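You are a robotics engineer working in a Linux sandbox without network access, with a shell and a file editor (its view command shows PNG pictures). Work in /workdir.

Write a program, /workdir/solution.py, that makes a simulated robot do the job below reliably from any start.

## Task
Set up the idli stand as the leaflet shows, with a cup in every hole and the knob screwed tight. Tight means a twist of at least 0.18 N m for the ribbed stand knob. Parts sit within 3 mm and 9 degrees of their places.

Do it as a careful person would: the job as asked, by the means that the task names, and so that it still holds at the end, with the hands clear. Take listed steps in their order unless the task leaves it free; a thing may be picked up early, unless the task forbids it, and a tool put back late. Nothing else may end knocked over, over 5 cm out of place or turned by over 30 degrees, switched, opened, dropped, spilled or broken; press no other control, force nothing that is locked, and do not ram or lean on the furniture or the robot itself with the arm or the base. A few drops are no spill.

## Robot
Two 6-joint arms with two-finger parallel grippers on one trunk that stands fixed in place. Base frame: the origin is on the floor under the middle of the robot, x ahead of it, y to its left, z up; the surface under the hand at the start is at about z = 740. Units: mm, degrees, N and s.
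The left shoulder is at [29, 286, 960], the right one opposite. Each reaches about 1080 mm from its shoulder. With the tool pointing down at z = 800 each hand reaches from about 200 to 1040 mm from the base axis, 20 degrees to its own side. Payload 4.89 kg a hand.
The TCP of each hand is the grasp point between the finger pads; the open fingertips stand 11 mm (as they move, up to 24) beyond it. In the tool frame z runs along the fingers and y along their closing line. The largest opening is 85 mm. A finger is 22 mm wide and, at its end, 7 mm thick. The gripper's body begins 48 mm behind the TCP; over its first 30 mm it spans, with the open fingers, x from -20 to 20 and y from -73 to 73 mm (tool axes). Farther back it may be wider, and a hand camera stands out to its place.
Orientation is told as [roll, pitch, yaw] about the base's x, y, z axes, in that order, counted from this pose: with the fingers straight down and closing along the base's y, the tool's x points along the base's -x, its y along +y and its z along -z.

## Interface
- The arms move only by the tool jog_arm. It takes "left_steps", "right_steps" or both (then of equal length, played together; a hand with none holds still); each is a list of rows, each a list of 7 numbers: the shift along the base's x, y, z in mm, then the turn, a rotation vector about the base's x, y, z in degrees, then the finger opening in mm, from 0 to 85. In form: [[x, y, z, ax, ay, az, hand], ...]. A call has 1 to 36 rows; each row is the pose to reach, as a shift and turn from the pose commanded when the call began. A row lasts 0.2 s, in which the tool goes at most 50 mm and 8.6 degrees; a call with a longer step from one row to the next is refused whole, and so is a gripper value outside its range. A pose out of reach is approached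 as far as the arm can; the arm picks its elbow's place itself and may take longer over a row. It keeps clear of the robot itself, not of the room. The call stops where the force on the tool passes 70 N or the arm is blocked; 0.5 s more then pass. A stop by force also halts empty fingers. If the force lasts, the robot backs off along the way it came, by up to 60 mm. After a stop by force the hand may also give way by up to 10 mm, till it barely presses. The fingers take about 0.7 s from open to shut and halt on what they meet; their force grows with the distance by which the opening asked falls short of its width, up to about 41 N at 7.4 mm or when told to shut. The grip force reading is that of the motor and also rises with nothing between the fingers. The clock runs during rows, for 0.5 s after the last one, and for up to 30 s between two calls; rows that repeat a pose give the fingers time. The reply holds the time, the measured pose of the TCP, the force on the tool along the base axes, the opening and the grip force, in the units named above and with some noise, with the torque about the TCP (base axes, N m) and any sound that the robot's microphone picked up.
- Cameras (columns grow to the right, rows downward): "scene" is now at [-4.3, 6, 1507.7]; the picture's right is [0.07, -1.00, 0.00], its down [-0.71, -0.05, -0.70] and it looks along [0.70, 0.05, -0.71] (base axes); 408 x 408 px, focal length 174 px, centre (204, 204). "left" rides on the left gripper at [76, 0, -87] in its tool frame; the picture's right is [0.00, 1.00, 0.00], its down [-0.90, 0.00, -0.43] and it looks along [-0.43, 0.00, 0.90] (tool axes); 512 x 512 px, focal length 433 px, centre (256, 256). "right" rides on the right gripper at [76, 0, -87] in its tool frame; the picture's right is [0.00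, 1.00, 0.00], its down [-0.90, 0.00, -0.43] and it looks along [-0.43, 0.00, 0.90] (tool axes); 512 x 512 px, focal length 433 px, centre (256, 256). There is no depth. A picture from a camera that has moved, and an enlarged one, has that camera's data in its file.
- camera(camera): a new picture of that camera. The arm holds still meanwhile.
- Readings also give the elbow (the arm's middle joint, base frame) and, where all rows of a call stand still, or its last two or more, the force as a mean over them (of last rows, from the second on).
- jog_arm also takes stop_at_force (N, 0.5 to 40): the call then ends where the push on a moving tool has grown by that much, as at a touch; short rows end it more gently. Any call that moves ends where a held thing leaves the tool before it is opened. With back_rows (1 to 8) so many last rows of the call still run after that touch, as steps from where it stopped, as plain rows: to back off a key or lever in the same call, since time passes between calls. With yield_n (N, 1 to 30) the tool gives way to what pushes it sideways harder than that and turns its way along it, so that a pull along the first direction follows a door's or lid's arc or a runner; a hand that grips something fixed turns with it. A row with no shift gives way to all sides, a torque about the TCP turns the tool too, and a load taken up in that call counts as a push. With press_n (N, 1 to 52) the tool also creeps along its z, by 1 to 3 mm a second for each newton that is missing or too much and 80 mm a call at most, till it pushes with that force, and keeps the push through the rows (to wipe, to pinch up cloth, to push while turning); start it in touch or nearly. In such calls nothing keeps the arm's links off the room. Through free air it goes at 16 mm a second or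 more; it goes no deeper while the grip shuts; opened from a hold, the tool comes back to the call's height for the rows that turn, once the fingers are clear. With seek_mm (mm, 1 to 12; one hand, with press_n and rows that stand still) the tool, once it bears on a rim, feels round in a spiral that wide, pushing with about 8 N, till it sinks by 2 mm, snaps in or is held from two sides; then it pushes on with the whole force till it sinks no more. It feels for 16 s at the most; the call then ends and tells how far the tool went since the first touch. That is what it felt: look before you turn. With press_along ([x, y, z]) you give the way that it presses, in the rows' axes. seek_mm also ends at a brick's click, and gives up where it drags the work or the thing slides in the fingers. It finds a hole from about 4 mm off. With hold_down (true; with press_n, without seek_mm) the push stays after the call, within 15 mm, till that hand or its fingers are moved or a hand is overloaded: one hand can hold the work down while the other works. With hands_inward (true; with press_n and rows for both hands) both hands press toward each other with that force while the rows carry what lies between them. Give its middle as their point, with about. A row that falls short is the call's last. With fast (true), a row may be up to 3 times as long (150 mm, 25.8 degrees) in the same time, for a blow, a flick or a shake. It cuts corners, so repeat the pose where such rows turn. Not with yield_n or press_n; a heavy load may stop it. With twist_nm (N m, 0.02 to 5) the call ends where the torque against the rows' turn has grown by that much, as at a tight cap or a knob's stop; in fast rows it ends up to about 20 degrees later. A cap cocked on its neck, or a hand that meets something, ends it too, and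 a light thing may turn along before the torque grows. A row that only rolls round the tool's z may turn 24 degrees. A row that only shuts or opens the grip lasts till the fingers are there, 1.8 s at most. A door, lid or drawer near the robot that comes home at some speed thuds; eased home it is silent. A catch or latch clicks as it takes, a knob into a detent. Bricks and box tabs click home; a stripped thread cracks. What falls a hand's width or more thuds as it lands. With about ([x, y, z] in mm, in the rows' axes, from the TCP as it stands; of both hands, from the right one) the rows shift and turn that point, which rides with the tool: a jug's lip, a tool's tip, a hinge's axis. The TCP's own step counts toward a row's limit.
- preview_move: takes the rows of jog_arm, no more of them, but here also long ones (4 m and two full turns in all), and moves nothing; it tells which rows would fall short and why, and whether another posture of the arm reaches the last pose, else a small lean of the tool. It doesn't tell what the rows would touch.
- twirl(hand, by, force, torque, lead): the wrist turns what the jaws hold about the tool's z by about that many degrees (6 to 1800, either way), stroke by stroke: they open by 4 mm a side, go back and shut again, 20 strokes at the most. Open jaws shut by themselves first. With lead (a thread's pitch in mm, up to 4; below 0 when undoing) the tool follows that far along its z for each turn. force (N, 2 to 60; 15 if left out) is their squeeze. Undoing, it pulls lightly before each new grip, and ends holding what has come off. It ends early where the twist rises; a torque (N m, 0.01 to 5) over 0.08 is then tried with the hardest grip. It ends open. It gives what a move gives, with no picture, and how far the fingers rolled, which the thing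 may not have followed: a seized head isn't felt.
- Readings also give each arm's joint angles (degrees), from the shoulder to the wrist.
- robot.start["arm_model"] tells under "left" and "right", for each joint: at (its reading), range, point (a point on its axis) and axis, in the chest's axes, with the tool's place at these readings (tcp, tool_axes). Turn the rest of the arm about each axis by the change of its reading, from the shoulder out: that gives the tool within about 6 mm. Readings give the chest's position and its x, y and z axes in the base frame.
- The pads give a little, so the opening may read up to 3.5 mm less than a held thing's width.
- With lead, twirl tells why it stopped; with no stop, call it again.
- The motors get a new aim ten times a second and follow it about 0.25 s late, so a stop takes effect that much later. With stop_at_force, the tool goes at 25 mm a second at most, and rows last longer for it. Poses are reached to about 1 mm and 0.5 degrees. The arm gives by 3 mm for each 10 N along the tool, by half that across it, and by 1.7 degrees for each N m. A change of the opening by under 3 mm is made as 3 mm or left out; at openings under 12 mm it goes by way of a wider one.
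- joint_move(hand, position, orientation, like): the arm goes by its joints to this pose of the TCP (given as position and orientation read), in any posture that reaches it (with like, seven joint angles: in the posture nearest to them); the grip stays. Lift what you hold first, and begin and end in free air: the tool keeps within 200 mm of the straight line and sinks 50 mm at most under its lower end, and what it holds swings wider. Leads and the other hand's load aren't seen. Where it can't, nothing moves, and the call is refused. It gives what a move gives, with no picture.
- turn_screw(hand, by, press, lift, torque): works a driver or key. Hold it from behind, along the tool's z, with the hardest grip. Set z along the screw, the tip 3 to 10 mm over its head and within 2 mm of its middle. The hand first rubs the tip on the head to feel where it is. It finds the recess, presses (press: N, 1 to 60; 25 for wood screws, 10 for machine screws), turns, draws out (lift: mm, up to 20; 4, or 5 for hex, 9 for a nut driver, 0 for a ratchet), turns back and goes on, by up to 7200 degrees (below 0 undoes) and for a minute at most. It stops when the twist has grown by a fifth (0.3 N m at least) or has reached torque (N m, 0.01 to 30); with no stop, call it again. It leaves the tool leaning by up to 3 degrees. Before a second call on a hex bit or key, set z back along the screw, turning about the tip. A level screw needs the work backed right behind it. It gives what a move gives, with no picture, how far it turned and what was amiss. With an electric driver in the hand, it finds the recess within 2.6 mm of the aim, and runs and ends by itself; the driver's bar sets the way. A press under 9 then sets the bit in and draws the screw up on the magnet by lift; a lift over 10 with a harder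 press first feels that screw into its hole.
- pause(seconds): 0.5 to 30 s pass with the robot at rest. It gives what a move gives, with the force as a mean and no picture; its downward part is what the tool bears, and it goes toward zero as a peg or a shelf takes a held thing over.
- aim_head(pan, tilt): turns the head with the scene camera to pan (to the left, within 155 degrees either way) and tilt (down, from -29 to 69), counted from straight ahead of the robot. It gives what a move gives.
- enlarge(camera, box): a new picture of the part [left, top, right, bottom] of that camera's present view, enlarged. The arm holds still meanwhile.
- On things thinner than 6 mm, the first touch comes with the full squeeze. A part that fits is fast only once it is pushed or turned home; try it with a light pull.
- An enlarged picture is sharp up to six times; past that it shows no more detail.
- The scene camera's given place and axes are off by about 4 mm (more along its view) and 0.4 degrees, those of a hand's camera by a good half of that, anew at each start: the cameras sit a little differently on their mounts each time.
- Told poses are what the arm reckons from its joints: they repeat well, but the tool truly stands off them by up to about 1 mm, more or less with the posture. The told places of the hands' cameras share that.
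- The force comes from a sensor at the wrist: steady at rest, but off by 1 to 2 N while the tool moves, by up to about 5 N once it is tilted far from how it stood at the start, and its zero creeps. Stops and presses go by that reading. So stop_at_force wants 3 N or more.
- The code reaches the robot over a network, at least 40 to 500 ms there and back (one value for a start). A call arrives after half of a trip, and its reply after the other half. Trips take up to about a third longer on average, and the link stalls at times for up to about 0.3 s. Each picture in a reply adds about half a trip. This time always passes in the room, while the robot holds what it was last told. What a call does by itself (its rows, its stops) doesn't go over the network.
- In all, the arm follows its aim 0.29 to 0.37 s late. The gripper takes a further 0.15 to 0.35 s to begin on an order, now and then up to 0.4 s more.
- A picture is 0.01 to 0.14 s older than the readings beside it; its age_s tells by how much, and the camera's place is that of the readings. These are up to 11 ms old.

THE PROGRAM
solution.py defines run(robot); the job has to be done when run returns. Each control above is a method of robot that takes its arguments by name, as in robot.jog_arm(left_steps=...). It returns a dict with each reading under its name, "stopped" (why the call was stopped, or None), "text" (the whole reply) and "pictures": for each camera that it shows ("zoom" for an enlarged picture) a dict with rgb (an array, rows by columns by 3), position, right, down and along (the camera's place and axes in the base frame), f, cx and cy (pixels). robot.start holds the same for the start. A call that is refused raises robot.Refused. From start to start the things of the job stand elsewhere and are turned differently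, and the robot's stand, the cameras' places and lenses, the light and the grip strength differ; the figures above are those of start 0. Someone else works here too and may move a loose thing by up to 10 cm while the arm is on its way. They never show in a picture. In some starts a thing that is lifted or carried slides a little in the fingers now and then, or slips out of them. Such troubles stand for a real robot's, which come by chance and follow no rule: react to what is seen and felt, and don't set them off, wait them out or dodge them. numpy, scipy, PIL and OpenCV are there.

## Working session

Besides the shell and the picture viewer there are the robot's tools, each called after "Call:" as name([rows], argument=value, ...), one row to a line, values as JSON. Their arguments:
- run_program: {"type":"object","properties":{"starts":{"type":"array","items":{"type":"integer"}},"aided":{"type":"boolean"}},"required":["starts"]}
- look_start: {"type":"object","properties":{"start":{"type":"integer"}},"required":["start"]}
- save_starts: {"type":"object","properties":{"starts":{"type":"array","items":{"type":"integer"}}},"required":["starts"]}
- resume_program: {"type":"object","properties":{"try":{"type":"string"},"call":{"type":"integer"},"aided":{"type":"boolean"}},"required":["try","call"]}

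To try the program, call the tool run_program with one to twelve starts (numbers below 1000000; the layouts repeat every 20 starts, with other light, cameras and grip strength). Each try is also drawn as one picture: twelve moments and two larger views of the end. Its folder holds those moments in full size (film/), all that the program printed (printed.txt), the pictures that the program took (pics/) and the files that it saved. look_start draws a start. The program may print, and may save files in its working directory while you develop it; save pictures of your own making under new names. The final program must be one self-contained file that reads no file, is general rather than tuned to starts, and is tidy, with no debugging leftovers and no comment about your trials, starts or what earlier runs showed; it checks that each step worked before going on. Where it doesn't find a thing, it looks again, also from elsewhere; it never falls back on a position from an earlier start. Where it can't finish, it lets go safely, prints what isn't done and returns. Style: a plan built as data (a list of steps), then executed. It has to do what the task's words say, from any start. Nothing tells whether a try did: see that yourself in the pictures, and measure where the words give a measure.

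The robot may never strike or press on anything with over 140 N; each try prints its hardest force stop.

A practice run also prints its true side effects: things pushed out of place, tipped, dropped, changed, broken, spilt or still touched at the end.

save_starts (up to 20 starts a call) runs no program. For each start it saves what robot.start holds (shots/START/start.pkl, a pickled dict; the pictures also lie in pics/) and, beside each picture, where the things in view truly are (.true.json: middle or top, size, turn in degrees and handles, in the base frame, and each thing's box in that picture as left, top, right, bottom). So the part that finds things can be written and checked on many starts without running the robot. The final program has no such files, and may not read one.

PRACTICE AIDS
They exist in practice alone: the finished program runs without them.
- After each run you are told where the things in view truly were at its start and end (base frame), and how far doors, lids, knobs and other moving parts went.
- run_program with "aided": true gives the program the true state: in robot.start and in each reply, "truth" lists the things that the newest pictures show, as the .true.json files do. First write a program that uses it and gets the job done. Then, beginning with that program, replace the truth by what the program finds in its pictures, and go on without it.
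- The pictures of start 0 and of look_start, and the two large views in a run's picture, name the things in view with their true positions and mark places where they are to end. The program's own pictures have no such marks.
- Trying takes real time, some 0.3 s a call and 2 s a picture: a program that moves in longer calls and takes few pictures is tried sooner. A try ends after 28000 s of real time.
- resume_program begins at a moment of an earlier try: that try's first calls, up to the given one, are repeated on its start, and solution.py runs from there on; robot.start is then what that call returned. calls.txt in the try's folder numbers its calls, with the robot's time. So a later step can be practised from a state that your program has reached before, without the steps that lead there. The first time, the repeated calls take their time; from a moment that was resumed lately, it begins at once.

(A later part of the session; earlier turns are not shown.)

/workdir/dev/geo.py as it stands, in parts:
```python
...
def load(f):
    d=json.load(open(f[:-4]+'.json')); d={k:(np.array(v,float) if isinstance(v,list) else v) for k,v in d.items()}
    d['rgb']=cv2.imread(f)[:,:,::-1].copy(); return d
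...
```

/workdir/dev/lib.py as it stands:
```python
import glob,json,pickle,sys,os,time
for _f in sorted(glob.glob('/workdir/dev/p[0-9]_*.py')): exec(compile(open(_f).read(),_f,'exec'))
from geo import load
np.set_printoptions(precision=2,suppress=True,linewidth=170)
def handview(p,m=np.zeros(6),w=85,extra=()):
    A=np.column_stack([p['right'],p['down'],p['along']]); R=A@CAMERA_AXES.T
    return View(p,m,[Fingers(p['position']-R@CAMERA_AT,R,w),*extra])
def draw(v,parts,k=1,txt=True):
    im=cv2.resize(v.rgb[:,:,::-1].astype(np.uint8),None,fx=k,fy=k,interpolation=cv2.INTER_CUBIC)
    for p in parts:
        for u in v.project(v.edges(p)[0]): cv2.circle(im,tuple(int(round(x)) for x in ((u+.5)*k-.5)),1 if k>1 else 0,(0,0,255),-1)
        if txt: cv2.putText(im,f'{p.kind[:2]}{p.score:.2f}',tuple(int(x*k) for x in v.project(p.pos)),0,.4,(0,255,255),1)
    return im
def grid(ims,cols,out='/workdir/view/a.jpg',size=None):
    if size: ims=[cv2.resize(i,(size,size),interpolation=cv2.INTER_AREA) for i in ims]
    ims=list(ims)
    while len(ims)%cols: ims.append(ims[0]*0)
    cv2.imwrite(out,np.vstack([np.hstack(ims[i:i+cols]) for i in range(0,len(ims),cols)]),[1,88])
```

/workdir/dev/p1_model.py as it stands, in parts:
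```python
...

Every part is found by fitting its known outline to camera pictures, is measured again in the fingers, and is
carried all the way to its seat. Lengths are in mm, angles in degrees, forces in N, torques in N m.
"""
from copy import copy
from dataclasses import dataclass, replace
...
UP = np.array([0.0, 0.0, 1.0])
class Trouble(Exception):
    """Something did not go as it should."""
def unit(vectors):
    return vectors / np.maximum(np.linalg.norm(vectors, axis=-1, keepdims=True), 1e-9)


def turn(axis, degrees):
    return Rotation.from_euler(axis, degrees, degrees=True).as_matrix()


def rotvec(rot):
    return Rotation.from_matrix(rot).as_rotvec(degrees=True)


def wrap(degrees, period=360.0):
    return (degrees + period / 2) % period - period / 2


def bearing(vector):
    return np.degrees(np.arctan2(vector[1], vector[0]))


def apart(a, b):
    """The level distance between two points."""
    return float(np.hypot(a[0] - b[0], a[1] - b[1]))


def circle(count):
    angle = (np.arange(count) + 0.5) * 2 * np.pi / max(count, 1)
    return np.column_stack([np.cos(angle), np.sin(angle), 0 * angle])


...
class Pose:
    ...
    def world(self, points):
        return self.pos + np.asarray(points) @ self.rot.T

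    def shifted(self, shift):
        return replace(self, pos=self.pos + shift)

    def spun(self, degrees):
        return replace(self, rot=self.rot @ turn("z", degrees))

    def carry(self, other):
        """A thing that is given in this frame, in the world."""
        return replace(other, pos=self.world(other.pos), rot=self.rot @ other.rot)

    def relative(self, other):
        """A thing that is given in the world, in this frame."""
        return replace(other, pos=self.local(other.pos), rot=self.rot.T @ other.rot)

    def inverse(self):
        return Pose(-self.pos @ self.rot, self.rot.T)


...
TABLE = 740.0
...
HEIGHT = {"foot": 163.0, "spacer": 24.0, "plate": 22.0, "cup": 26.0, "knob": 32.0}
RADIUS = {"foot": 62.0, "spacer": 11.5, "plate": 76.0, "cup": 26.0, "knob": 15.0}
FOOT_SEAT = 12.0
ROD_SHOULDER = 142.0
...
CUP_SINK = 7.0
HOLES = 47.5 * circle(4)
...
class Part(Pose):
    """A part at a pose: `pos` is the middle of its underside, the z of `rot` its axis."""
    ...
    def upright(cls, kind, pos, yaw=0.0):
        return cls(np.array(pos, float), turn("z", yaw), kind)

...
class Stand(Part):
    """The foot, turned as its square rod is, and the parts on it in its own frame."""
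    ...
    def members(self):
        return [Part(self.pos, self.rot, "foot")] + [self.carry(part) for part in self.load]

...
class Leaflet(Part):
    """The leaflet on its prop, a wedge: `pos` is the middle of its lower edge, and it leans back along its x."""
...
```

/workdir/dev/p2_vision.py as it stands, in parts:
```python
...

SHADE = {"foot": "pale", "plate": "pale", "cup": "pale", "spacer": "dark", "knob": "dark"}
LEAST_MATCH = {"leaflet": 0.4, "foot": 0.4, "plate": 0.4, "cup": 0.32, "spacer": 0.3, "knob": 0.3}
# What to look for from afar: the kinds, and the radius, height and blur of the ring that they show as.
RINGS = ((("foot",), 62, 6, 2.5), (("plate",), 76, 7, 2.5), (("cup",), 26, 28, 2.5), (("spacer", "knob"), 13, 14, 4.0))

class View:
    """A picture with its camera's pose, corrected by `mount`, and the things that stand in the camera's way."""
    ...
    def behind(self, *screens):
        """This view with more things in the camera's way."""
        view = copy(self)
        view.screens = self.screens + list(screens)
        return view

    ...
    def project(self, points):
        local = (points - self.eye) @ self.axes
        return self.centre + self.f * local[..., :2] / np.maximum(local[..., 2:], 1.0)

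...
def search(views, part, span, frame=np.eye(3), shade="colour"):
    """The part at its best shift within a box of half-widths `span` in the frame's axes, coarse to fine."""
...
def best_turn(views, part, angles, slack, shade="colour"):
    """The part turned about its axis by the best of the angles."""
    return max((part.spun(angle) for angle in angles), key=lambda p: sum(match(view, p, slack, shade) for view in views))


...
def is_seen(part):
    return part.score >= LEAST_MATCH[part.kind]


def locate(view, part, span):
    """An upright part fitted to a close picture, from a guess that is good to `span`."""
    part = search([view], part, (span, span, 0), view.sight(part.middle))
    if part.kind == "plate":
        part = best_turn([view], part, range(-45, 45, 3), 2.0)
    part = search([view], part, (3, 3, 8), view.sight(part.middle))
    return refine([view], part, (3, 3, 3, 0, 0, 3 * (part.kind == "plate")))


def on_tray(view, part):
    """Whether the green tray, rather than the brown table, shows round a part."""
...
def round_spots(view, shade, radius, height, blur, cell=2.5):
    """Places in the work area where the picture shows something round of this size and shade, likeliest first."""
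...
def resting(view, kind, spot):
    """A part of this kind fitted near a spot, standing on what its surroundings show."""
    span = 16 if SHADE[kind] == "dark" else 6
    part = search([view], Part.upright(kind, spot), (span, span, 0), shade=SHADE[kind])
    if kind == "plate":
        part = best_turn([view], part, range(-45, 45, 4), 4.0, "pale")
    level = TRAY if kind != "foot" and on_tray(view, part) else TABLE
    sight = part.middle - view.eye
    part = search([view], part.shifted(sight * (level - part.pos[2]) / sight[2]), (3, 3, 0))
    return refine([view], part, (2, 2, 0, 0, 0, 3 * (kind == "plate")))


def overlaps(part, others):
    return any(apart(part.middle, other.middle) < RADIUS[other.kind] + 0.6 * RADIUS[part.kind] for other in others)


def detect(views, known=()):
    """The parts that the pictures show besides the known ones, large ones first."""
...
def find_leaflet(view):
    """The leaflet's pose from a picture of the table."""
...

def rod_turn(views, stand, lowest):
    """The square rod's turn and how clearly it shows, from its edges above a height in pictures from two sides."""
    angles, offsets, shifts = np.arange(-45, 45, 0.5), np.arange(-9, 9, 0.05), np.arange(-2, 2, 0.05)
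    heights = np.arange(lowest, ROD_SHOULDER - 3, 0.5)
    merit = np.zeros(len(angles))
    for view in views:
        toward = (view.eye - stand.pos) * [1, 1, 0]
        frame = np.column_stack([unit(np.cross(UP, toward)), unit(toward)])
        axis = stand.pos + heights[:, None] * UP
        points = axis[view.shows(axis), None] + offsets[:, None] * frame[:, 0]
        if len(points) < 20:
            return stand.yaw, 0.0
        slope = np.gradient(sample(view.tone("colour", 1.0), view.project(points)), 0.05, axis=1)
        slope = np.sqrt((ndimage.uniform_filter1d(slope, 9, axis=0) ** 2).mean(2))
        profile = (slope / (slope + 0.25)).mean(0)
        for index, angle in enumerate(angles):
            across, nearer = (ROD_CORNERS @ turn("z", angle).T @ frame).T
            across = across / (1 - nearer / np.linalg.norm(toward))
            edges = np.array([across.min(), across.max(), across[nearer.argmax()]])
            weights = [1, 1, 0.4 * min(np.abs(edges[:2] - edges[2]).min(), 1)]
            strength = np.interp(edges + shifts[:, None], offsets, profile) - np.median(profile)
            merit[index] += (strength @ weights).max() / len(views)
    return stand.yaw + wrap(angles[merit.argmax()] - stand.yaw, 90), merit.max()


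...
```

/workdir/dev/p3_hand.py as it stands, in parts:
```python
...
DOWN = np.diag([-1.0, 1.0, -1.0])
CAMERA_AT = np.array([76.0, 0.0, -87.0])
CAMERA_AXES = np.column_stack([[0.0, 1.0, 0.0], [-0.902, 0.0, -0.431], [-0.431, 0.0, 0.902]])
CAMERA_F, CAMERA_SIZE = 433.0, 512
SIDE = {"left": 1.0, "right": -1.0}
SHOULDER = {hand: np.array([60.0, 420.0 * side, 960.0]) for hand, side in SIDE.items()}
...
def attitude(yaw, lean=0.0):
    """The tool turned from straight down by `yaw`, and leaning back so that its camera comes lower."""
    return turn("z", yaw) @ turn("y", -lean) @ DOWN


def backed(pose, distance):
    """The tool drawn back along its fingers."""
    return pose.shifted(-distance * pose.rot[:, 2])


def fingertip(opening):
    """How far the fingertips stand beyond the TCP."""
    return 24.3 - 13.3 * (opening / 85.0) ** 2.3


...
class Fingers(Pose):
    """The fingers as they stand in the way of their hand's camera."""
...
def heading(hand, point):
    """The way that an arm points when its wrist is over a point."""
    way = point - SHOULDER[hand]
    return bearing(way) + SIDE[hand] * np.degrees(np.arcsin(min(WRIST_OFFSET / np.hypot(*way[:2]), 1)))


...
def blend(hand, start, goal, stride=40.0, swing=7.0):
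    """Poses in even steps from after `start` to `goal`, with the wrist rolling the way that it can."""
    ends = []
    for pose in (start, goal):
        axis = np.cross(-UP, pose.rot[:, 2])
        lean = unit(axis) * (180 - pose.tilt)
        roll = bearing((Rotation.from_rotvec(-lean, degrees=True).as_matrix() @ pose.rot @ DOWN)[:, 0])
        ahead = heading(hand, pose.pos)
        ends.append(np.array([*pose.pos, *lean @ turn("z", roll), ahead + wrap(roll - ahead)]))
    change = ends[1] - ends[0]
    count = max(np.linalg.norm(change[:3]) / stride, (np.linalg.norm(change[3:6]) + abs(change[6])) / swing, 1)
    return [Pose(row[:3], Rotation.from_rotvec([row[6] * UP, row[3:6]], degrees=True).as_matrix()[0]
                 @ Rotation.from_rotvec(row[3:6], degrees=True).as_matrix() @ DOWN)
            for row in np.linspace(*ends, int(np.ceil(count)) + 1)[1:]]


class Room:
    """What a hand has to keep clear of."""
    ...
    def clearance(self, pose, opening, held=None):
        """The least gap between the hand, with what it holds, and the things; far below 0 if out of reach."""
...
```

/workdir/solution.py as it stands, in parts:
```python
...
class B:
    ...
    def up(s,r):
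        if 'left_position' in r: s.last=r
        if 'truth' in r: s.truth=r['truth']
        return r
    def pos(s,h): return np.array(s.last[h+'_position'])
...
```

```bash
cd /workdir/dev
python3 - <<'E'
s=open('p2_vision.py').read()
s=s.replace('''RINGS = ((("foot",), 62, 6, 2.5), (("plate",), 76, 7, 2.5),''','''RINGS = ((("plate",), 76, 7, 2.5),''')
s=s.replace('''SHADE = {"foot": "pale", "plate"''','''SHADE = {"plate"''')
s=s.replace('''TRAY if kind != "foot" and on_tray(view, part) else TABLE''','''TRAY if on_tray(view, part) else TABLE''')
s=s.replace('''"foot": 0.4, "plate": 0.4''','''"foot": 0.28, "plate": 0.36''')
s=s.replace('''    """An upright part fitted to a close picture, from a guess that is good to `span`."""''','''    """A resting part fitted to a close picture, from a guess that is good to `span`."""''')
s=s.replace('''    return refine([view], part, (3, 3, 3, 0, 0, 3 * (part.kind == "plate")))
''','''    spin = 3 * (part.kind == "plate")
    level = refine([view], part, (3, 3, 3, 0, 0, spin))
    tilted = refine([view], level, (3, 3, 3, 4, 4, spin))
    return tilted if tilted.score > level.score + 0.04 else level
''')
s=s.replace('''def rod_turn(''','''def find_stand(views, stand):
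    """The stand, with what is on it, wherever the pictures show it best."""
    plates = [part for part in stand.load if part.kind == "plate"]
    ring = (RADIUS["plate"], plates[-1].pos[2] + 3) if plates else (RADIUS["foot"], 6)
    guesses = []
    for view in views:
        for spot in [stand.pos, *round_spots(view, "pale", *ring, 2.5)[:3]]:
            guess = search([view], replace(stand, pos=np.array([*spot[:2], TABLE])), (14, 14, 0))
            if plates:
                guess = best_turn([view], guess, sorted(range(-180, 180, 6), key=abs), 3.0)
            guesses.append(refine([view], guess, (2, 2, 0, 0, 0, 3 * bool(plates))))
    return max(guesses, key=lambda guess: guess.score)


def rod_turn(''')
open('p2_vision.py','w').write(s)
s=open('p3_hand.py').read()
s=s.replace('''    return [Pose(row[:3], Rotation.from_rotvec([row[6] * UP, row[3:6]], degrees=True).as_matrix()[0]
                 @ Rotation.from_rotvec(row[3:6], degrees=True).as_matrix() @ DOWN)
''','''    return [Pose(row[:3], turn("z", row[6]) @ Rotation.from_rotvec(row[3:6], degrees=True).as_matrix() @ DOWN)
''')
open('p3_hand.py','w').write(s)
E
cat > p4_arm.py <<'E'


class Arm:
    """One arm with its hand and camera. `held` is the part in the fingers, in the tool frame."""
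    TOUCH = 5.0

    def __init__(self, robot, hand):
        self.robot, self.hand = robot, hand
        self.mount, self.held = None, None
        self.read(robot.start)
        self.opening = min(self.width, 85.0)

    def read(self, reply):
        def reading(name):
            return np.array(reply[f"{self.hand}_{name}"], float)

        self.pose = Pose(reading("position"), Rotation.from_euler("xyz", reading("orientation"), degrees=True).as_matrix() @ DOWN)
        self.width, self.force, self.moment = float(reading("width")), reading("force"), reading("moment")
        return reply

    def follow(self, poses, **guards):
        """Moves through the poses; tells why it was stopped, if it was."""
        while poses:
            rows = []
            for pose in poses[:36]:
                spin = rotvec(pose.rot @ self.pose.rot.T)
                if np.linalg.norm(spin) > 115:
                    break
                rows.append([float(value) for value in (*(pose.pos - self.pose.pos), *spin, self.opening)])
            stopped = self.read(self.robot.jog_arm(**{f"{self.hand}_steps": rows}, **guards))["stopped"]
            self.check_hold()
            if stopped:
                return stopped
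            poses = poses[len(rows):]
        return None

    def check_hold(self):
        if self.held and self.width < GRIPS[self.held.kind].width - 6:
            kind, self.held = self.held.kind, None
            raise Trouble(f"the {kind} has slipped out of the {self.hand} hand")

    def move(self, *corners):
        """Goes through free air by way of the corners."""
        poses = []
        for start, goal in zip((self.pose, *corners), corners):
            poses += blend(self.hand, start, goal) + [goal]
        stopped = self.follow(poses)
        if stopped or np.linalg.norm(self.pose.pos - corners[-1].pos) > 6:
            raise Trouble(f"the {self.hand} hand did not arrive ({stopped or 'it fell short'})")

    def feel(self, goal, stride=5.0, force=TOUCH):
        """Goes slowly toward a pose; tells whether it touched something on the way."""
        return bool(self.follow(blend(self.hand, self.pose, goal, stride, 3.0), stop_at_force=force))

    def grip(self, opening):
        self.opening = opening
        self.follow([self.pose] * 2)

    def picture(self, point, radius):
        """An enlarged picture of what lies within a radius of a point."""
        local = (self.pose.local(point) - CAMERA_AT) @ CAMERA_AXES
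        half = int(np.clip(CAMERA_F * radius / local[2], CAMERA_SIZE / 10, CAMERA_SIZE / 2))
        middle = np.clip(CAMERA_SIZE / 2 + CAMERA_F * local[:2] / local[2], half, CAMERA_SIZE - half).astype(int)
        box = [int(value) for value in (*(middle - half), *(middle + half))]
        return self.read(self.robot.enlarge(camera=self.hand, box=box))["pictures"]["zoom"]

    def look(self, point, radius):
        picture = self.picture(point, radius)
        mount = np.zeros(6) if self.mount is None else self.mount
        return View(picture, mount, [Fingers(self.pose.pos, self.pose.rot, self.width)])

    def measure_held(self, view):
        """Finds how the part really sits in the fingers."""
        part = self.pose.carry(self.held)
        closing = self.pose.rot[:, 1]
        ahead = unit(np.cross(closing, part.rot[:, 2]))
        frame = np.column_stack([ahead, closing, np.cross(ahead, closing)])
        part = search([view], part, (6, 1, 8), frame)
        part = refine([view], part, (2, 0.5, 2, 0.3, 2, 2 * (part.kind == "plate")), frame)
        if not is_seen(part):
            raise Trouble(f"the {part.kind} does not show in the {self.hand} hand")
        self.held = self.pose.relative(part)
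        return part
E
cat > p5_job.py <<'E'


# ---------------------------------------------------------------------------------------------- the plan

@dataclass(frozen=True)
class Grip:
    """How a kind of part is taken: the fingers' middle line meets its axis at `height`, and no fingertip gets
    below `floor`. `spare` is the room between the open fingers and the part, `leans` are the tool's leans."""
    width: float
    height: float
    floor: float
    spare: float
    leans: tuple

    def pose(self, yaw, lean):
        """The tool's pose in the part's frame."""
        bite = (self.height - self.floor - 11 * np.sin(np.radians(abs(lean)))) / np.cos(np.radians(lean))
        return backed(Pose(self.height * UP, attitude(yaw, lean)), fingertip(self.width) - bite)


GRIPS = {
    "spacer": Grip(22.6, 20, 9, 20, (37,)),
    "plate": Grip(20.8, 19, 5.5, 20, (37,)),
    "cup": Grip(52.1, 20, 12.5, 12, (0, 15, 28, 40)),
    "knob": Grip(29.2, 25, 14, 18, (0, 20, 37)),
}


@dataclass(frozen=True)
class Step:
    """One step of the job. `seat` is where a part's underside goes: over the foot, or for a cup over its plate."""
    action: str
    name: str
    kind: str = ""
    seat: tuple = ()


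def make_plan():
    steps, level = [Step("inspect", "find the foot and its rod")], FOOT_SEAT
    for tier in (1, 2, 3):
        for kind in ("spacer", "plate"):
            steps.append(Step("add", f"slide {kind} {tier} down the rod", kind, (0, 0, level)))
            level += HEIGHT[kind]
        for number, hole in enumerate(HOLES, 1):
            steps.append(Step("add", f"set cup {number} into plate {tier}", "cup", (*hole[:2], -CUP_SINK)))
        steps.append(Step("inspect", f"check tier {tier}"))
    steps.append(Step("screw", "screw the knob tight", "knob", (0, 0, level)))
    steps.append(Step("leave", "draw the hands clear"))
    return steps


# ---------------------------------------------------------------------------------------------- the job

PARKED = {"left": Pose(np.array([430.0, 560.0, 1060.0]), DOWN), "right": Pose(np.array([430.0, -480.0, 1060.0]), DOWN)}
SURVEY_AT = ((720.0, 520.0), (800.0, 130.0), (720.0, -260.0))
SWEEP_AT = tuple(product((540.0, 750.0, 960.0), (-420.0, -190.0, 40.0, 270.0, 500.0, 700.0)))
STAND_OFF = 60.0
GOOD_GAP, LEAST_GAP = 9.0, 2.5
KNOB_ON_STUD = 158.0
NUDGES = [radius * way for radius, count in ((1.0, 6), (2.0, 8)) for way in circle(count)]
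TIGHT, TIGHTEN_TO = 0.18, 0.33
TRIES = 6


@dataclass
class Grasp:
    score: float
    arm: Arm
    part: Part
    tool: Pose


class Job:
    def __init__(self, robot, plan):
        self.robot = robot
        self.arms = {hand: Arm(robot, hand) for hand in SIDE}
        self.wanted = Counter(step.kind for step in plan if step.kind)
        self.stand = Stand.upright("foot", (*SURVEY_AT[1], TABLE))
        self.leaflet, self.loose = None, []
        self.free_spots, self.false_finds, self.scene_errors = [], [], []
        self.surveyed = self.rod_known = False

    # ------------------------------------------------------------------ moving about

    def things(self, *but):
        return [thing for thing in (self.stand, self.leaflet, *self.loose) if thing not in but]

    def room(self, arm, *but):
        return Room(arm.hand, self.things(*but))

    def park(self, arm):
        if np.linalg.norm(arm.pose.pos - PARKED[arm.hand].pos) > 10:
            route = self.room(arm).route(arm.pose, PARKED[arm.hand], arm.width, arm.held) if self.leaflet else []
            arm.move(*route, PARKED[arm.hand])

    def travel(self, arm, goal):
        """Takes a hand to a pose by a clear way, feeling its way down near the stand."""
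        for other in self.arms.values():
            if other is not arm:
                self.park(other)
        corners = self.room(arm).route(arm.pose, goal, arm.width if arm.held else arm.opening, arm.held)
        if apart(goal.pos, self.stand.pos) > 230:
            arm.move(*corners, goal)
            return
        arm.move(*corners)
        if arm.feel(goal, force=10.0):
            arm.move(corners[-1])
            raise Trouble(f"the {arm.hand} hand met something on its way")

    def viewpoint(self, arm, point, distance, lean, turns):
        """A free pose from which the hand's camera faces a point; `turns` are tried in their order."""
        room = self.room(arm)
        for farther, angle in product((0, 50), turns):
            rot = attitude(heading(arm.hand, point) + angle, lean)
            pose = Pose(point - rot @ (CAMERA_AT + (distance + farther) * CAMERA_AXES[:, 2]), rot)
            if room.clearance(pose, arm.opening) > 15:
                return pose
        return None

    def view_of(self, arm, point, radius, distance, lean, turns):
        pose = self.viewpoint(arm, point, distance, lean, turns)
        if pose is None:
            raise Trouble(f"the {arm.hand} camera has no free place to look from")
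        self.travel(arm, pose)
        return arm.look(point, radius)

    # ------------------------------------------------------------------ finding things

    def missing(self):
        return self.wanted - Counter(part.kind for part in (*self.stand.load, *self.loose))

    def scene_views(self):
        self.robot.aim_head(pan=8, tilt=45)
        whole = View(self.robot.camera(camera="scene")["pictures"]["scene"])
        views = []
        for spot in SURVEY_AT:
            middle = np.clip(whole.project(np.array([*spot, TABLE + 30])), 60, len(whole.rgb) - 60).astype(int)
            box = [int(value) for value in (*(middle - 60), *(middle + 60))]
            views.append(View(self.robot.enlarge(camera="scene", box=box)["pictures"]["zoom"]))
            if self.scene_errors:
                views[-1].eye += np.mean(self.scene_errors, 0)
        return views

    def survey(self):
        """Finds the leaflet, the stand and the loose parts from the head, and from the hands where that fails."""
        for arm in self.arms.values():
            arm.grip(85.0)
            self.park(arm)
        views = self.scene_views()
        leaflet = max(map(find_leaflet, views), key=lambda guess: guess.score)
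        stand = find_stand(views, self.stand)
        if not (is_seen(leaflet) and is_seen(stand)):
            raise Trouble("the stand or the leaflet behind it does not show")
        self.rod_known &= apart(stand.pos, self.stand.pos) < 8
        self.leaflet, self.stand, self.loose = leaflet, stand, []
        found = detect([view.behind(leaflet, stand) for view in views], [stand])
        self.take_in(part for part in found if not overlaps(part, [p for p in self.false_finds if p.kind == part.kind]))
        for arm in self.arms.values():
            if arm.mount is None:
                self.calibrate(arm)
        self.sweep()
        self.surveyed = True

    def take_in(self, parts):
        for part in parts:
            if self.missing()[part.kind]:
                self.loose.append(part)

    def calibrate(self, arm):
        """Learns how the hand's camera sits, and by how much the head's camera is off."""
        stations = ((0, (-80, -60, -40)), (0, (0,)), (0, (80, 60, 40)), (30, (0, 30, -30)))
        for part in sorted(self.loose, key=lambda p: (SHADE[p.kind] == "dark", apart(p.pos, SHOULDER[arm.hand]))):
            if part.tilt < 1 and all(self.viewpoint(arm, part.middle, 250, *station) for station in stations):
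                views = [self.view_of(arm, part.middle, RADIUS[part.kind] + 40, 250, *station) for station in stations]
                arm.mount, found = calibrate(views, part)
                error = found.pos - part.pos
                before = np.mean(self.scene_errors or [np.zeros(3)], 0)
                self.scene_errors.append(before + error)
                shift = np.mean(self.scene_errors, 0) - before
                self.stand, self.leaflet, *self.loose = [thing.shifted(shift) for thing in self.things()]
                return
        raise Trouble(f"the {arm.hand} camera has nothing to look at")

    def sweep(self):
        """Looks over the table with the hands' cameras while parts are missing, first where their like stand."""
        spots = [np.array([*spot, TABLE]) for spot in SWEEP_AT]
        while spots and self.missing():
            shade = SHADE[next(iter(self.missing()))]
            alike = [part.pos for part in (*self.loose, *self.free_spots) if SHADE[part.kind] == shade] or [self.stand.pos]
            spot = spots.pop(int(np.argmin([apart(spot, np.median(alike, 0)) for spot in spots])))
            for arm in sorted(self.arms.values(), key=lambda a: apart(spot, SHOULDER[a.hand])):
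                station = (330, 15, (0, -30, 30, -60, 60))
                if self.viewpoint(arm, spot, *station):
                    view = self.view_of(arm, spot, 300, *station).behind(*self.things())
                    self.take_in(detect([view], [self.stand, *self.loose]))
                    break

    def follow_stand(self, view, span, spin):
        """Fits the stand anew to a close picture."""
        stand = refine([view], search([view], self.stand, (span, span, 0)), (2, 2, 0, 0, 0, spin))
        if not is_seen(stand):
            self.rod_known = False
            raise Trouble("the stand is not where it was")
        self.stand = stand

    def inspect(self, step=None):
        """Measures the stand and the turn of its rod, and checks the cups of the top plate."""
        arm = self.arms["left"]
        arm.grip(85.0)
        top = max([FOOT_SEAT] + [part.pos[2] + HEIGHT[part.kind] for part in self.stand.load if part.kind != "knob"])
        view = self.view_of(arm, self.stand.pos + top * UP, 100, 300, 15, (0, -20, 20, -40, 40))
        self.follow_stand(view, 14, 3 * any(part.kind == "plate" for part in self.stand.load))
        for cup in self.stand.load[-4:]:
            if cup.kind == "cup" and self.stand.load[-1].kind == "cup":
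                self.check_seated(view, cup, [part for part in self.stand.load if part is not cup])
        if top < ROD_SHOULDER - 20:
            point = self.stand.pos + (top + ROD_SHOULDER) / 2 * UP
            views = [self.view_of(arm, point, 50, 230, 37, turns) for turns in ((-20, -30, -40), (15, 25, 35))]
            yaw, clarity = rod_turn(views, self.stand, top + 12)
            if clarity < 0.35:
                raise Trouble("the turn of the rod does not show")
            stand = replace(self.stand, rot=turn("z", yaw))
            self.stand = replace(stand, load=tuple(stand.relative(part) for part in self.stand.members()[1:]))
        self.rod_known = True

    def check_seated(self, view, part, others):
        """A part of the stand as the picture shows it, if it sits where it should; both in the stand's frame."""
        seat = self.stand.carry(part)
        view = view.behind(replace(self.stand, load=tuple(others)))
        found = refine([view], search([view], seat, (2, 2, 4)), (1, 1, 1, 2, 2, 3 * (part.kind == "plate")))
        if not is_seen(found) or np.linalg.norm(found.middle - seat.middle) > 3 or found.tilt > 7:
            raise Trouble(f"the {part.kind} does not sit in its place")
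        return part.spun(wrap(found.yaw - seat.yaw)) if part.kind == "plate" else part

    # ------------------------------------------------------------------ choosing a grasp

    def rise(self, seat):
        """How far over its seat a part is held before it is lowered."""
        on_rod = apart(seat.pos, self.stand.pos) < 5
        return TABLE + HEIGHT["foot"] + 12 - seat.pos[2] if on_rod else 40.0

    def rate(self, arm, room, poses, opening):
        """How well the arm can take these poses: the gap that it leaves, less a little for a wrist rolled far."""
        gap = np.inf
        for pose in poses:
            gap = min(gap, room.clearance(pose, opening))
            if gap < LEAST_GAP:
                return -np.inf
        roll = wrap(bearing(-poses[0].rot[:, 0]) - heading(arm.hand, poses[0].pos))
        return min(gap, GOOD_GAP) - abs(roll) / 90

    def seating(self, arm, room, held, seat):
        """The rating of the best way to seat a held part, and the seat turned as that way has it."""
        tool, rise, grip = held.inverse(), self.rise(seat), GRIPS[held.kind]
        if held.kind == "knob" and rise > 40 - 1e-6 and False:
            pass
        on_stud = held.kind == "knob" and apart(seat.pos, self.stand.pos) < 5
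        if on_stud and (tool.tilt < 176.5 or np.hypot(*tool.world(held.middle[2] * UP)[:2]) > 1.5):
            return -np.inf, seat
        options = []
        for spin in range(0, 360, 90 if held.kind == "plate" else 10):
            pose = seat.spun(spin).carry(tool)
            poses = (pose, pose.shifted(rise * UP), backed(pose, STAND_OFF / 2), backed(pose, STAND_OFF))
            options.append((self.rate(arm, room, poses, grip.width + grip.spare), seat.spun(spin)))
        return max(options, key=lambda option: option[0])

    def grasp(self, arm, part, seat):
        """The best grasp by which this arm can take a part and also seat it, if there is one."""
        grip, room, seatings, options = GRIPS[part.kind], self.room(arm, part), {}, []
        for lean, yaw in product(grip.leans, range(0, 360, 10)):
            tool = grip.pose(yaw, lean)
            key = lean, yaw % 90 * (part.kind == "plate")
            if key not in seatings:
                seatings[key] = self.seating(arm, room, tool.relative(Part.upright(part.kind, (0, 0, 0))), seat)[0]
            if seatings[key] > -np.inf:
                pose = part.carry(tool)
                poses = (pose, backed(pose, STAND_OFF / 2), backed(pose, STAND_OFF), pose.shifted(40 * UP))
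                score = self.rate(arm, room, poses, grip.width + grip.spare) + seatings[key] - lean / 40
                options.append(Grasp(score, arm, part, pose))
        return max((option for option in options if option.score > -np.inf), key=lambda o: o.score, default=None)

    def candidates(self, kind):
        """The arms and parts to try: the right arm for cups, taking first those that the left one could not reach."""
        parts = sorted((part for part in self.loose if part.kind == kind), key=lambda p: apart(p.pos, SHOULDER["left"]))
        by_left = [(self.arms["left"], part) for part in parts]
        by_right = [(self.arms["right"], part) for part in reversed(parts)]
        return by_right + by_left if kind == "cup" else by_left + by_right

    def choose(self, kind, seat):
        """The first good grasp that takes a part of this kind to the seat, else the best one."""
        best = None
        for arm, part in self.candidates(kind):
            grasp = self.grasp(arm, part, seat)
            if grasp and (best is None or grasp.score > best.score):
                best = grasp
            if best and best.score > 2 * GOOD_GAP - 5:
                break
        return best

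    def spots_for(self, part):
        """Places that parts were taken from and that have room for this one, nearest to the stand first."""
        spots = [Part.upright(part.kind, spot.pos, part.yaw) for spot in self.free_spots
                 if RADIUS[spot.kind] >= RADIUS[part.kind] - 5]
        free = [spot for spot in spots if all(apart(spot.pos, other.pos) > RADIUS[part.kind] + RADIUS[other.kind] + 8
                                              for other in (self.stand, *self.loose))]
        return sorted(free, key=lambda spot: apart(spot.pos, self.stand.pos))

    # ------------------------------------------------------------------ handling parts

    def take(self, grasp, seat):
        """Looks at the part from close by, takes it and lifts it."""
        arm, part, grip = grasp.arm, grasp.part, GRIPS[grasp.part.kind]
        arm.grip(grip.width + grip.spare)
        for _ in range(3):
            self.travel(arm, backed(grasp.tool, STAND_OFF))
            view = arm.look(part.middle, RADIUS[part.kind] + 28).behind(*self.things(part))
            kinds = [kind for kind in SHADE if kind == part.kind or SHADE[kind] == SHADE[part.kind] == "dark"]
            found = max((locate(view, replace(part, kind=kind), 20) for kind in kinds), key=lambda p: p.score)
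            if not is_seen(found) or found.kind != part.kind:
                self.false_finds.append(part)
                raise Trouble(f"the {part.kind} is not where it was seen")
            self.loose[self.loose.index(part)] = found
            part, aim, grasp = found, grasp.tool, self.regrasp(grasp, found, seat)
            if np.linalg.norm(grasp.tool.pos - aim.pos) < 8 and np.linalg.norm(rotvec(grasp.tool.rot @ aim.rot.T)) < 12:
                break
        else:
            raise Trouble(f"the {part.kind} does not keep its place")
        arm.move(backed(grasp.tool, 35))
        if arm.feel(grasp.tool) and np.linalg.norm(arm.pose.pos - grasp.tool.pos) > 2.5:
            arm.move(backed(arm.pose, STAND_OFF))
            raise Trouble(f"the fingers met something beside the {part.kind}")
        arm.grip(0.0)
        if abs(arm.width - grip.width) > 2.5:
            self.let_go(arm, grip.width + grip.spare)
            raise Trouble(f"the fingers did not close on the {part.kind}")
        held = arm.pose.relative(part)
        arm.held = held.shifted([0, -held.world(grip.height * UP)[1], 0])
        self.loose.remove(part)
        if part.tilt < 1:
            self.free_spots.append(part)
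        arm.move(arm.pose.shifted(40 * UP))

    def regrasp(self, grasp, found, seat):
        """The grasp carried over to where the part was found, or a new one if that no longer fits."""
        grip = GRIPS[found.kind]
        tool = found.carry(grasp.part.relative(grasp.tool))
        if self.rate(grasp.arm, self.room(grasp.arm, found), [tool], grip.width + grip.spare) > -np.inf:
            return replace(grasp, part=found, tool=tool)
        grasp = self.grasp(grasp.arm, found, seat)
        if grasp is None:
            raise Trouble(f"the {found.kind} cannot be taken where it is")
        return grasp

    def let_go(self, arm, opening):
        arm.held = None
        arm.grip(opening)
        arm.move(backed(arm.pose, STAND_OFF))

    def lower(self, arm, seat):
        """Lowers the held part till it rests on its seat; where it catches, tries a little to the side."""
        goal = seat.carry(arm.held.inverse())
        start = goal.shifted(min(self.rise(seat), arm.pose.pos[2] - goal.pos[2]) * UP)
        arm.move(start)
        at_rest, aim = arm.force, goal
        for nudge in NUDGES:
            if not (arm.feel(aim.shifted(5 * UP)) if arm.pose.pos[2] > goal.pos[2] + 7 else False) \
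                    and not arm.feel(aim.shifted(-5 * UP), stride=2.0):
                break
            if arm.pose.pos[2] - goal.pos[2] < 3:
                return
            push = (arm.force - at_rest) * [1, 1, 0]
            aim = aim.shifted(0.7 * unit(push)) if np.linalg.norm(push) > 1.5 else goal.shifted(nudge)
            arm.move(aim.shifted((arm.pose.pos[2] + 3 - aim.pos[2]) * UP))
        arm.feel(aim.shifted(start.pos - goal.pos), force=15.0)
        raise Trouble(f"the {seat.kind} does not find its seat")

    def bring(self, arm, seat, on_stand):
        """Carries the held part over its seat, measures both once more, and sets the part down. Gives the seat."""
        for _ in range(2):
            score, seat = self.seating(arm, self.room(arm), arm.held, seat)
            if score == -np.inf:
                raise Trouble(f"the {seat.kind} cannot be seated as it is held")
            self.travel(arm, seat.shifted(self.rise(seat) * UP).carry(arm.held.inverse()))
            part = arm.pose.carry(arm.held)
            part = arm.measure_held(arm.look(part.middle, RADIUS[part.kind] + 18))
            if on_stand:
                local = self.stand.relative(seat)
                self.follow_stand(arm.look(part.middle, 200).behind(part), 7, 2 * (part.kind == "cup"))
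                seat = self.stand.carry(local)
            pose = seat.carry(arm.held.inverse())
            if self.rate(arm, self.room(arm), [pose], arm.width) > -np.inf \
                    and self.seating(arm, self.room(arm), arm.held, seat)[0] > -np.inf:
                self.lower(arm, seat)
                return seat
        raise Trouble(f"the {seat.kind} cannot be seated as it is held")

    def put_down(self, arm, spot):
        grip = GRIPS[spot.kind]
        self.loose.append(self.bring(arm, spot, on_stand=False))
        self.let_go(arm, grip.width + grip.spare)

    def stage(self, kind, seat):
        """Moves a part to a free spot from which a hand can take it to the seat."""
        for arm, part in self.candidates(kind):
            for spot in self.spots_for(part):
                grasp = self.grasp(arm, part, spot)
                if grasp and any(self.grasp(other, spot, seat) for other in self.arms.values()):
                    self.take(grasp, spot)
                    self.put_down(arm, spot)
                    return
        raise Trouble(f"no {kind} can be brought to its seat" if self.candidates(kind) else f"no {kind} is found")

    def fetch(self, kind, seat):
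        """Sets a part of this kind on a seat of the stand, still held. Gives the arm and the seat."""
        if self.choose(kind, seat) is None:
            self.stage(kind, seat)
        grasp = self.choose(kind, seat)
        if grasp is None:
            raise Trouble(f"no {kind} can be brought to its seat")
        self.take(grasp, seat)
        return grasp.arm, self.bring(grasp.arm, seat, on_stand=True)

    # ------------------------------------------------------------------ the steps

    def add(self, step):
        plates = [part for part in self.stand.members() if part.kind == "plate"]
        base, grip = plates[-1] if step.kind == "cup" else self.stand, GRIPS[step.kind]
        arm, seat = self.fetch(step.kind, base.carry(Part.upright(step.kind, step.seat)))
        self.let_go(arm, grip.width + grip.spare)
        part, others = self.stand.relative(seat), self.stand.load
        self.stand = replace(self.stand, load=(*others, part))
        view = arm.look(seat.middle, 90)
        self.follow_stand(view, 3, 2 * (step.kind == "cup"))
        self.stand = replace(self.stand, load=(*others, self.check_seated(view, part, others)))

    def screw(self, step):
        arm, seat = self.fetch("knob", self.stand.carry(Part.upright("knob", (0, 0, KNOB_ON_STUD))))
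        arm.held, arm.opening = None, GRIPS["knob"].width + GRIPS["knob"].spare
        for _ in range(5):
            reply = arm.read(self.robot.twirl(hand=arm.hand, by=1440, lead=1.0, torque=0.15))
            if "twist at the wrist rose" in reply["text"]:
                break
        else:
            raise Trouble("the knob does not come home")
        axis = Pose(np.array([*self.stand.pos[:2], arm.pose.pos[2]]), attitude(heading(arm.hand, self.stand.pos) + 40))
        arm.move(axis)
        arm.grip(0.0)
        arm.follow([arm.pose] * 3, press_n=20.0)
        loose = arm.moment[2]
        arm.follow(blend(arm.hand, arm.pose, arm.pose.spun(100), swing=3.0), press_n=20.0, twist_nm=TIGHTEN_TO)
        twist = arm.moment[2] - loose
        self.let_go(arm, 60.0)
        knob, others = Part.upright("knob", step.seat), self.stand.load
        self.stand = replace(self.stand, load=(*others, knob))
        view = self.view_of(arm, self.stand.carry(knob).middle, 90, 220, 37, (0, -20, 20))
        self.follow_stand(view, 5, 3)
        self.check_seated(view, knob, others)
        if twist < TIGHT:
            raise Trouble("the knob is not tight")

    def leave(self, step=None):
        for arm in self.arms.values():
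            self.park(arm)

    def free_hands(self):
        """Sets down whatever a hand still holds."""
        for arm in self.arms.values():
            if arm.held:
                spots = self.spots_for(arm.pose.carry(arm.held))
                spot = next((s for s in spots if self.seating(arm, self.room(arm), arm.held, s)[0] > -np.inf), None)
                if spot is None:
                    raise Trouble(f"there is no place to put the {arm.held.kind} down")
                self.put_down(arm, spot)

    def perform(self, step):
        """Does one step; after trouble it frees the hands, looks afresh and tries again."""
        for _ in range(TRIES):
            try:
                self.free_hands()
                if not self.surveyed:
                    self.survey()
                if not self.rod_known and step.action != "inspect":
                    self.inspect()
                getattr(self, step.action)(step)
                return True
            except (Trouble, self.robot.Refused) as trouble:
                print(f"{step.name}: {trouble}")
                self.surveyed = False
        return False


def run(robot):
    plan = make_plan()
    job = Job(robot, plan)
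    for index, step in enumerate(plan):
        if not job.perform(step):
            print("Not done: " + "; ".join(step.name for step in plan[index:]))
            return
    print("The idli stand is set up.")
E
sed -i 's/^from copy import copy/from collections import Counter\nfrom copy import copy/' p1_model.py
python3 - <<'E'
s=open('/workdir/dev/p5_job.py').read()
s=s.replace('''        if held.kind == "knob" and rise > 40 - 1e-6 and False:
            pass
''','')
open('/workdir/dev/p5_job.py','w').write(s)
E
cat > debug.py <<'E'


# ======== development harness (not part of the final program) ========
import time as _time, traceback as _tb
np.set_printoptions(precision=1, suppress=True, linewidth=200)
_LOG = open("log.txt", "w"); _S = {"truth": [], "n": 0, "t": 0, "pic": 0}
def log(*a): print(f"[{_S['n']} t{_S['t']:.0f}]", *a, file=_LOG, flush=True)
class _Spy:
    def __init__(s, r): s._r = r; s.start = r.start; s.Refused = r.Refused
    def __getattr__(s, name):
        f = getattr(s._r, name)
        def call(**kw):
            r = f(**kw); _S["n"] += 1; _S["t"] = r.get("time_s", _S["t"])
            if "truth" in r and r["pictures"]: _S["truth"] = r["truth"]["things"] if isinstance(r["truth"], dict) else r["truth"]
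            h = kw.get("hand") or ("left" if "left_steps" in kw else "right")
            for l in r["text"].split("\n"):
                if name in ("jog_arm", "twirl") and not l.startswith(("left_", "right_", "time", "chest", "head", "right joints", "left joints", "truth")) and l.strip():
                    log("   >", l.replace("the force on the tool changed by as much as was asked; the commanded pose now lies on the row's line, as far along as the tool got", "touch")[:200], r[h + "_position"], "F", r[h + "_force"], "M", r[h + "_moment"], "w", r[h + "_width"])
            return r
        return call
def _true(p):
    T = [t for t in _S["truth"] if p.kind in t["name"]]
    if not T: return ""
    t = min(T, key=lambda t: np.linalg.norm(np.array(t["centre"]) - p.middle))
    return f"err {p.middle - t['centre']} tilt {t['tilt']}" + (f" dyaw {wrap(p.yaw - t['yaw'], 90):.1f}" if p.kind in ("plate", "foot") else "")
def _d(p): return f"{p.kind} {p.pos} y{p.yaw:.1f} tilt{p.tilt:.1f} s{p.score:.2f} {_true(p)}"
def _wrap(owner, name, after=None, before=None):
    f = owner[name] if isinstance(owner, dict) else getattr(owner, name)
    def g(*a, **k):
        b = before(*a, **k) if before else None
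        r = f(*a, **k)
        if after: after(r, b, *a, **k)
        return r
    if isinstance(owner, dict): owner[name] = g
    else: setattr(owner, name, g)
_wrap(globals(), "locate", lambda r, b, v, p, s: log("  locate", _d(r), "moved", r.pos - p.pos))
_wrap(globals(), "rod_turn", lambda r, b, v, st, l: log("  rod", np.round(r, 2), _true(replace(st, rot=turn("z", r[0])))))
_wrap(globals(), "calibrate", lambda r, b, *a: log("  mount", r[0][:3], np.degrees(r[0][3:]) * 10, _d(r[1])))
_wrap(globals(), "find_stand", lambda r, b, *a: log("  find_stand", _d(r)))
_wrap(globals(), "detect", lambda r, b, *a: log("  detect", " ".join(f"{p.kind[0]}({p.pos[0]:.0f},{p.pos[1]:.0f}){p.score:.2f}" for p in r)))
_refine = refine
def refine(views, part, doubt, frame=np.eye(3)):
    _S["fit"] = r = _refine(views, part, doubt, frame); _S["from"] = part
    return r
def _logged(owner, name, text):
    f = getattr(owner, name)
    def g(self, *a, **k):
        old = copy(self)
        try: return f(self, *a, **k)
        finally: log("  " + name, text(old, self, *a, **k))
    setattr(owner, name, g)
_logged(Job, "follow_stand", lambda o, s, *a: f"{_d(_S['fit'])} moved {_S['fit'].pos[:2] - o.stand.pos[:2]}")
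_logged(Job, "check_seated", lambda o, s, v, p, *a: f"{_d(_S['fit'])} off {_S['fit'].middle - s.stand.carry(p).middle}")
_logged(Arm, "measure_held", lambda o, s, v: f"{_d(_S['fit'])} slid {turn('z', -bearing(-s.pose.rot[:,0])) @ (_S['fit'].middle - s.pose.carry(o.held).middle)} w{s.width}")
_logged(Job, "lower", lambda o, s, arm, seat: f"over seat {arm.pose.carry(arm.held).pos - seat.pos}" if arm.held else "lost")
_wrap(Job, "take", before=lambda s, g, seat: log(" take", g.arm.hand, g.part.kind, g.part.pos, f"score {g.score:.1f} lean {180 - g.tool.tilt:.0f} yaw {bearing(-g.tool.rot[:, 0]):.0f}"))
_wrap(Job, "perform", before=lambda s, step: log("STEP", step.name, f"cpu {_time.process_time():.0f}"))
_init = Trouble.__init__
def _t(self, *a): _init(self, *a); log("TROUBLE", *a)
Trouble.__init__ = _t
_run = run
def run(robot):
    t = _time.time()
    try: _run(_Spy(robot))
    except Exception: log(_tb.format_exc()); raise
    log("END real", round(_time.time() - t), "cpu", round(_time.process_time()))
E
cat > build.sh <<'E'
#!/bin/bash
cd /workdir
if [ "$1" = final ]; then cat dev/p[0-9]_*.py > solution.py; else cat dev/p[0-9]_*.py dev/debug.py > solution.py; fi
python3 -m py_compile solution.py && wc -l solution.py; rm -rf __pycache__
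E
chmod +x build.sh; ./build.sh
cat > t7.py <<'E'
import sys; sys.path.insert(0,'dev')
from lib import *
class Fake:
    def __init__(s,st): s.start=st
for s in map(int,sys.argv[1:]):
    st=pickle.load(open(f'shots/{s}/start.pkl','rb')); plan=make_plan(); job=Job(Fake(st),plan); T={}
    for f in glob.glob(f'shots/{s}/pics/*.true.json'):
        d=json.load(open(f))
        for t in (d['things'] if isinstance(d,dict) else d): T[tuple(t['centre'])]=t
    for t in T.values():
        k=[k for k in HEIGHT if k in t['name']][0]; pos=[*t['centre'][:2],t['centre'][2]-HEIGHT[k]/2]
        if k=='foot': job.stand=Stand.upright(k,pos,t['yaw'])
        else: job.loose.append(Part.upright(k,pos,t['yaw']))
    job.leaflet=find_leaflet(View(st['pictures']['scene']))
    if job.leaflet.score<.5: job.leaflet=Leaflet.upright('leaflet',(972,job.stand.pos[1]+40,742))
    t0=time.time(); out=[]
    for step in plan:
        if step.action!='add': continue
        plates=[p for p in job.stand.members() if p.kind=='plate']; base=plates[-1] if step.kind=='cup' else job.stand
        seat=base.carry(Part.upright(step.kind,step.seat)); g=job.choose(step.kind,seat)
        if g is None: out.append(step.kind[0]+('!NONE' if job.candidates(step.kind) else '-'))
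        else:
            job.loose.remove(g.part); arm=g.arm; held=g.tool.relative(g.part); sc,se=job.seating(arm,job.room(arm),held,seat); tool=se.carry(held.inverse())
            try: r=job.room(arm).route(g.tool.shifted(40*UP),tool.shifted(job.rise(se)*UP),GRIPS[step.kind].width,held); z=f'{r[0].pos[2]:.0f}'
            except Trouble: z='!NOWAY'
            out.append(f'{step.kind[0]}{arm.hand[0].upper()}{180-g.tool.tilt:.0f}/{g.score:.0f}/{z}')
        job.stand=replace(job.stand,load=(*job.stand.load,job.stand.relative(seat)))
    print(s,' '.join(out),f'{time.time()-t0:.0f}s')
E
cd ..; python3 dev/t7.py 0 6 12 15 16
```

```text
1374 solution.py
0 sL37/17/950 pL37/17/955 cR0/15/912 cR28/14/844 cR15/15/843 cR0/14/841 sL37/16/950 pL37/17/955 cR0/15/956 cR28/15/890 cR0/15/887 cR0/14/916 s- pL37/17/955 cR15/18/959 cR15/16/935 c- c- 15s
6 sL37/17/950 pL37/17/955 cR28/14/844 cR15/15/843 cL0/15/916 cL0/15/956 sL37/17/950 pL37/17/955 cR28/14/890 cR15/15/889 cL0/15/887 cL0/15/956 s- pL37/17/955 cR28/16/936 cR15/15/935 c- c- 17s
12 sL37/17/950 pL37/17/955 cR15/15/843 cL0/15/916 cL0/14/956 cR28/14/844 sL37/17/950 pL37/17/955 cR15/15/889 cL0/15/916 cL0/15/956 cR28/14/890 sL37/17/950 pL37/17/955 cR15/15/935 c- c- c- 15s
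15 sL37/17/950 pL37/17/955 cR15/15/843 cL0/15/916 cL0/15/956 cL15/15/843 sL37/17/950 pL37/17/955 cR15/15/889 cL0/15/887 cL0/15/956 cL0/14/996 sL37/17/950 pL37/17/955 cR15/15/935 c- c- c- 20s
16 sL37/17/950 pL37/17/955 cL0/15/956 cR28/14/844 cR15/15/843 cR15/14/843 s- pL37/17/955 cL0/15/956 cR40/14/959 cR0/15/887 cR15/14/889 s- pL37/17/955 cR28/17/959 cR40/14/959 cR15/15/935 c- 15s
```

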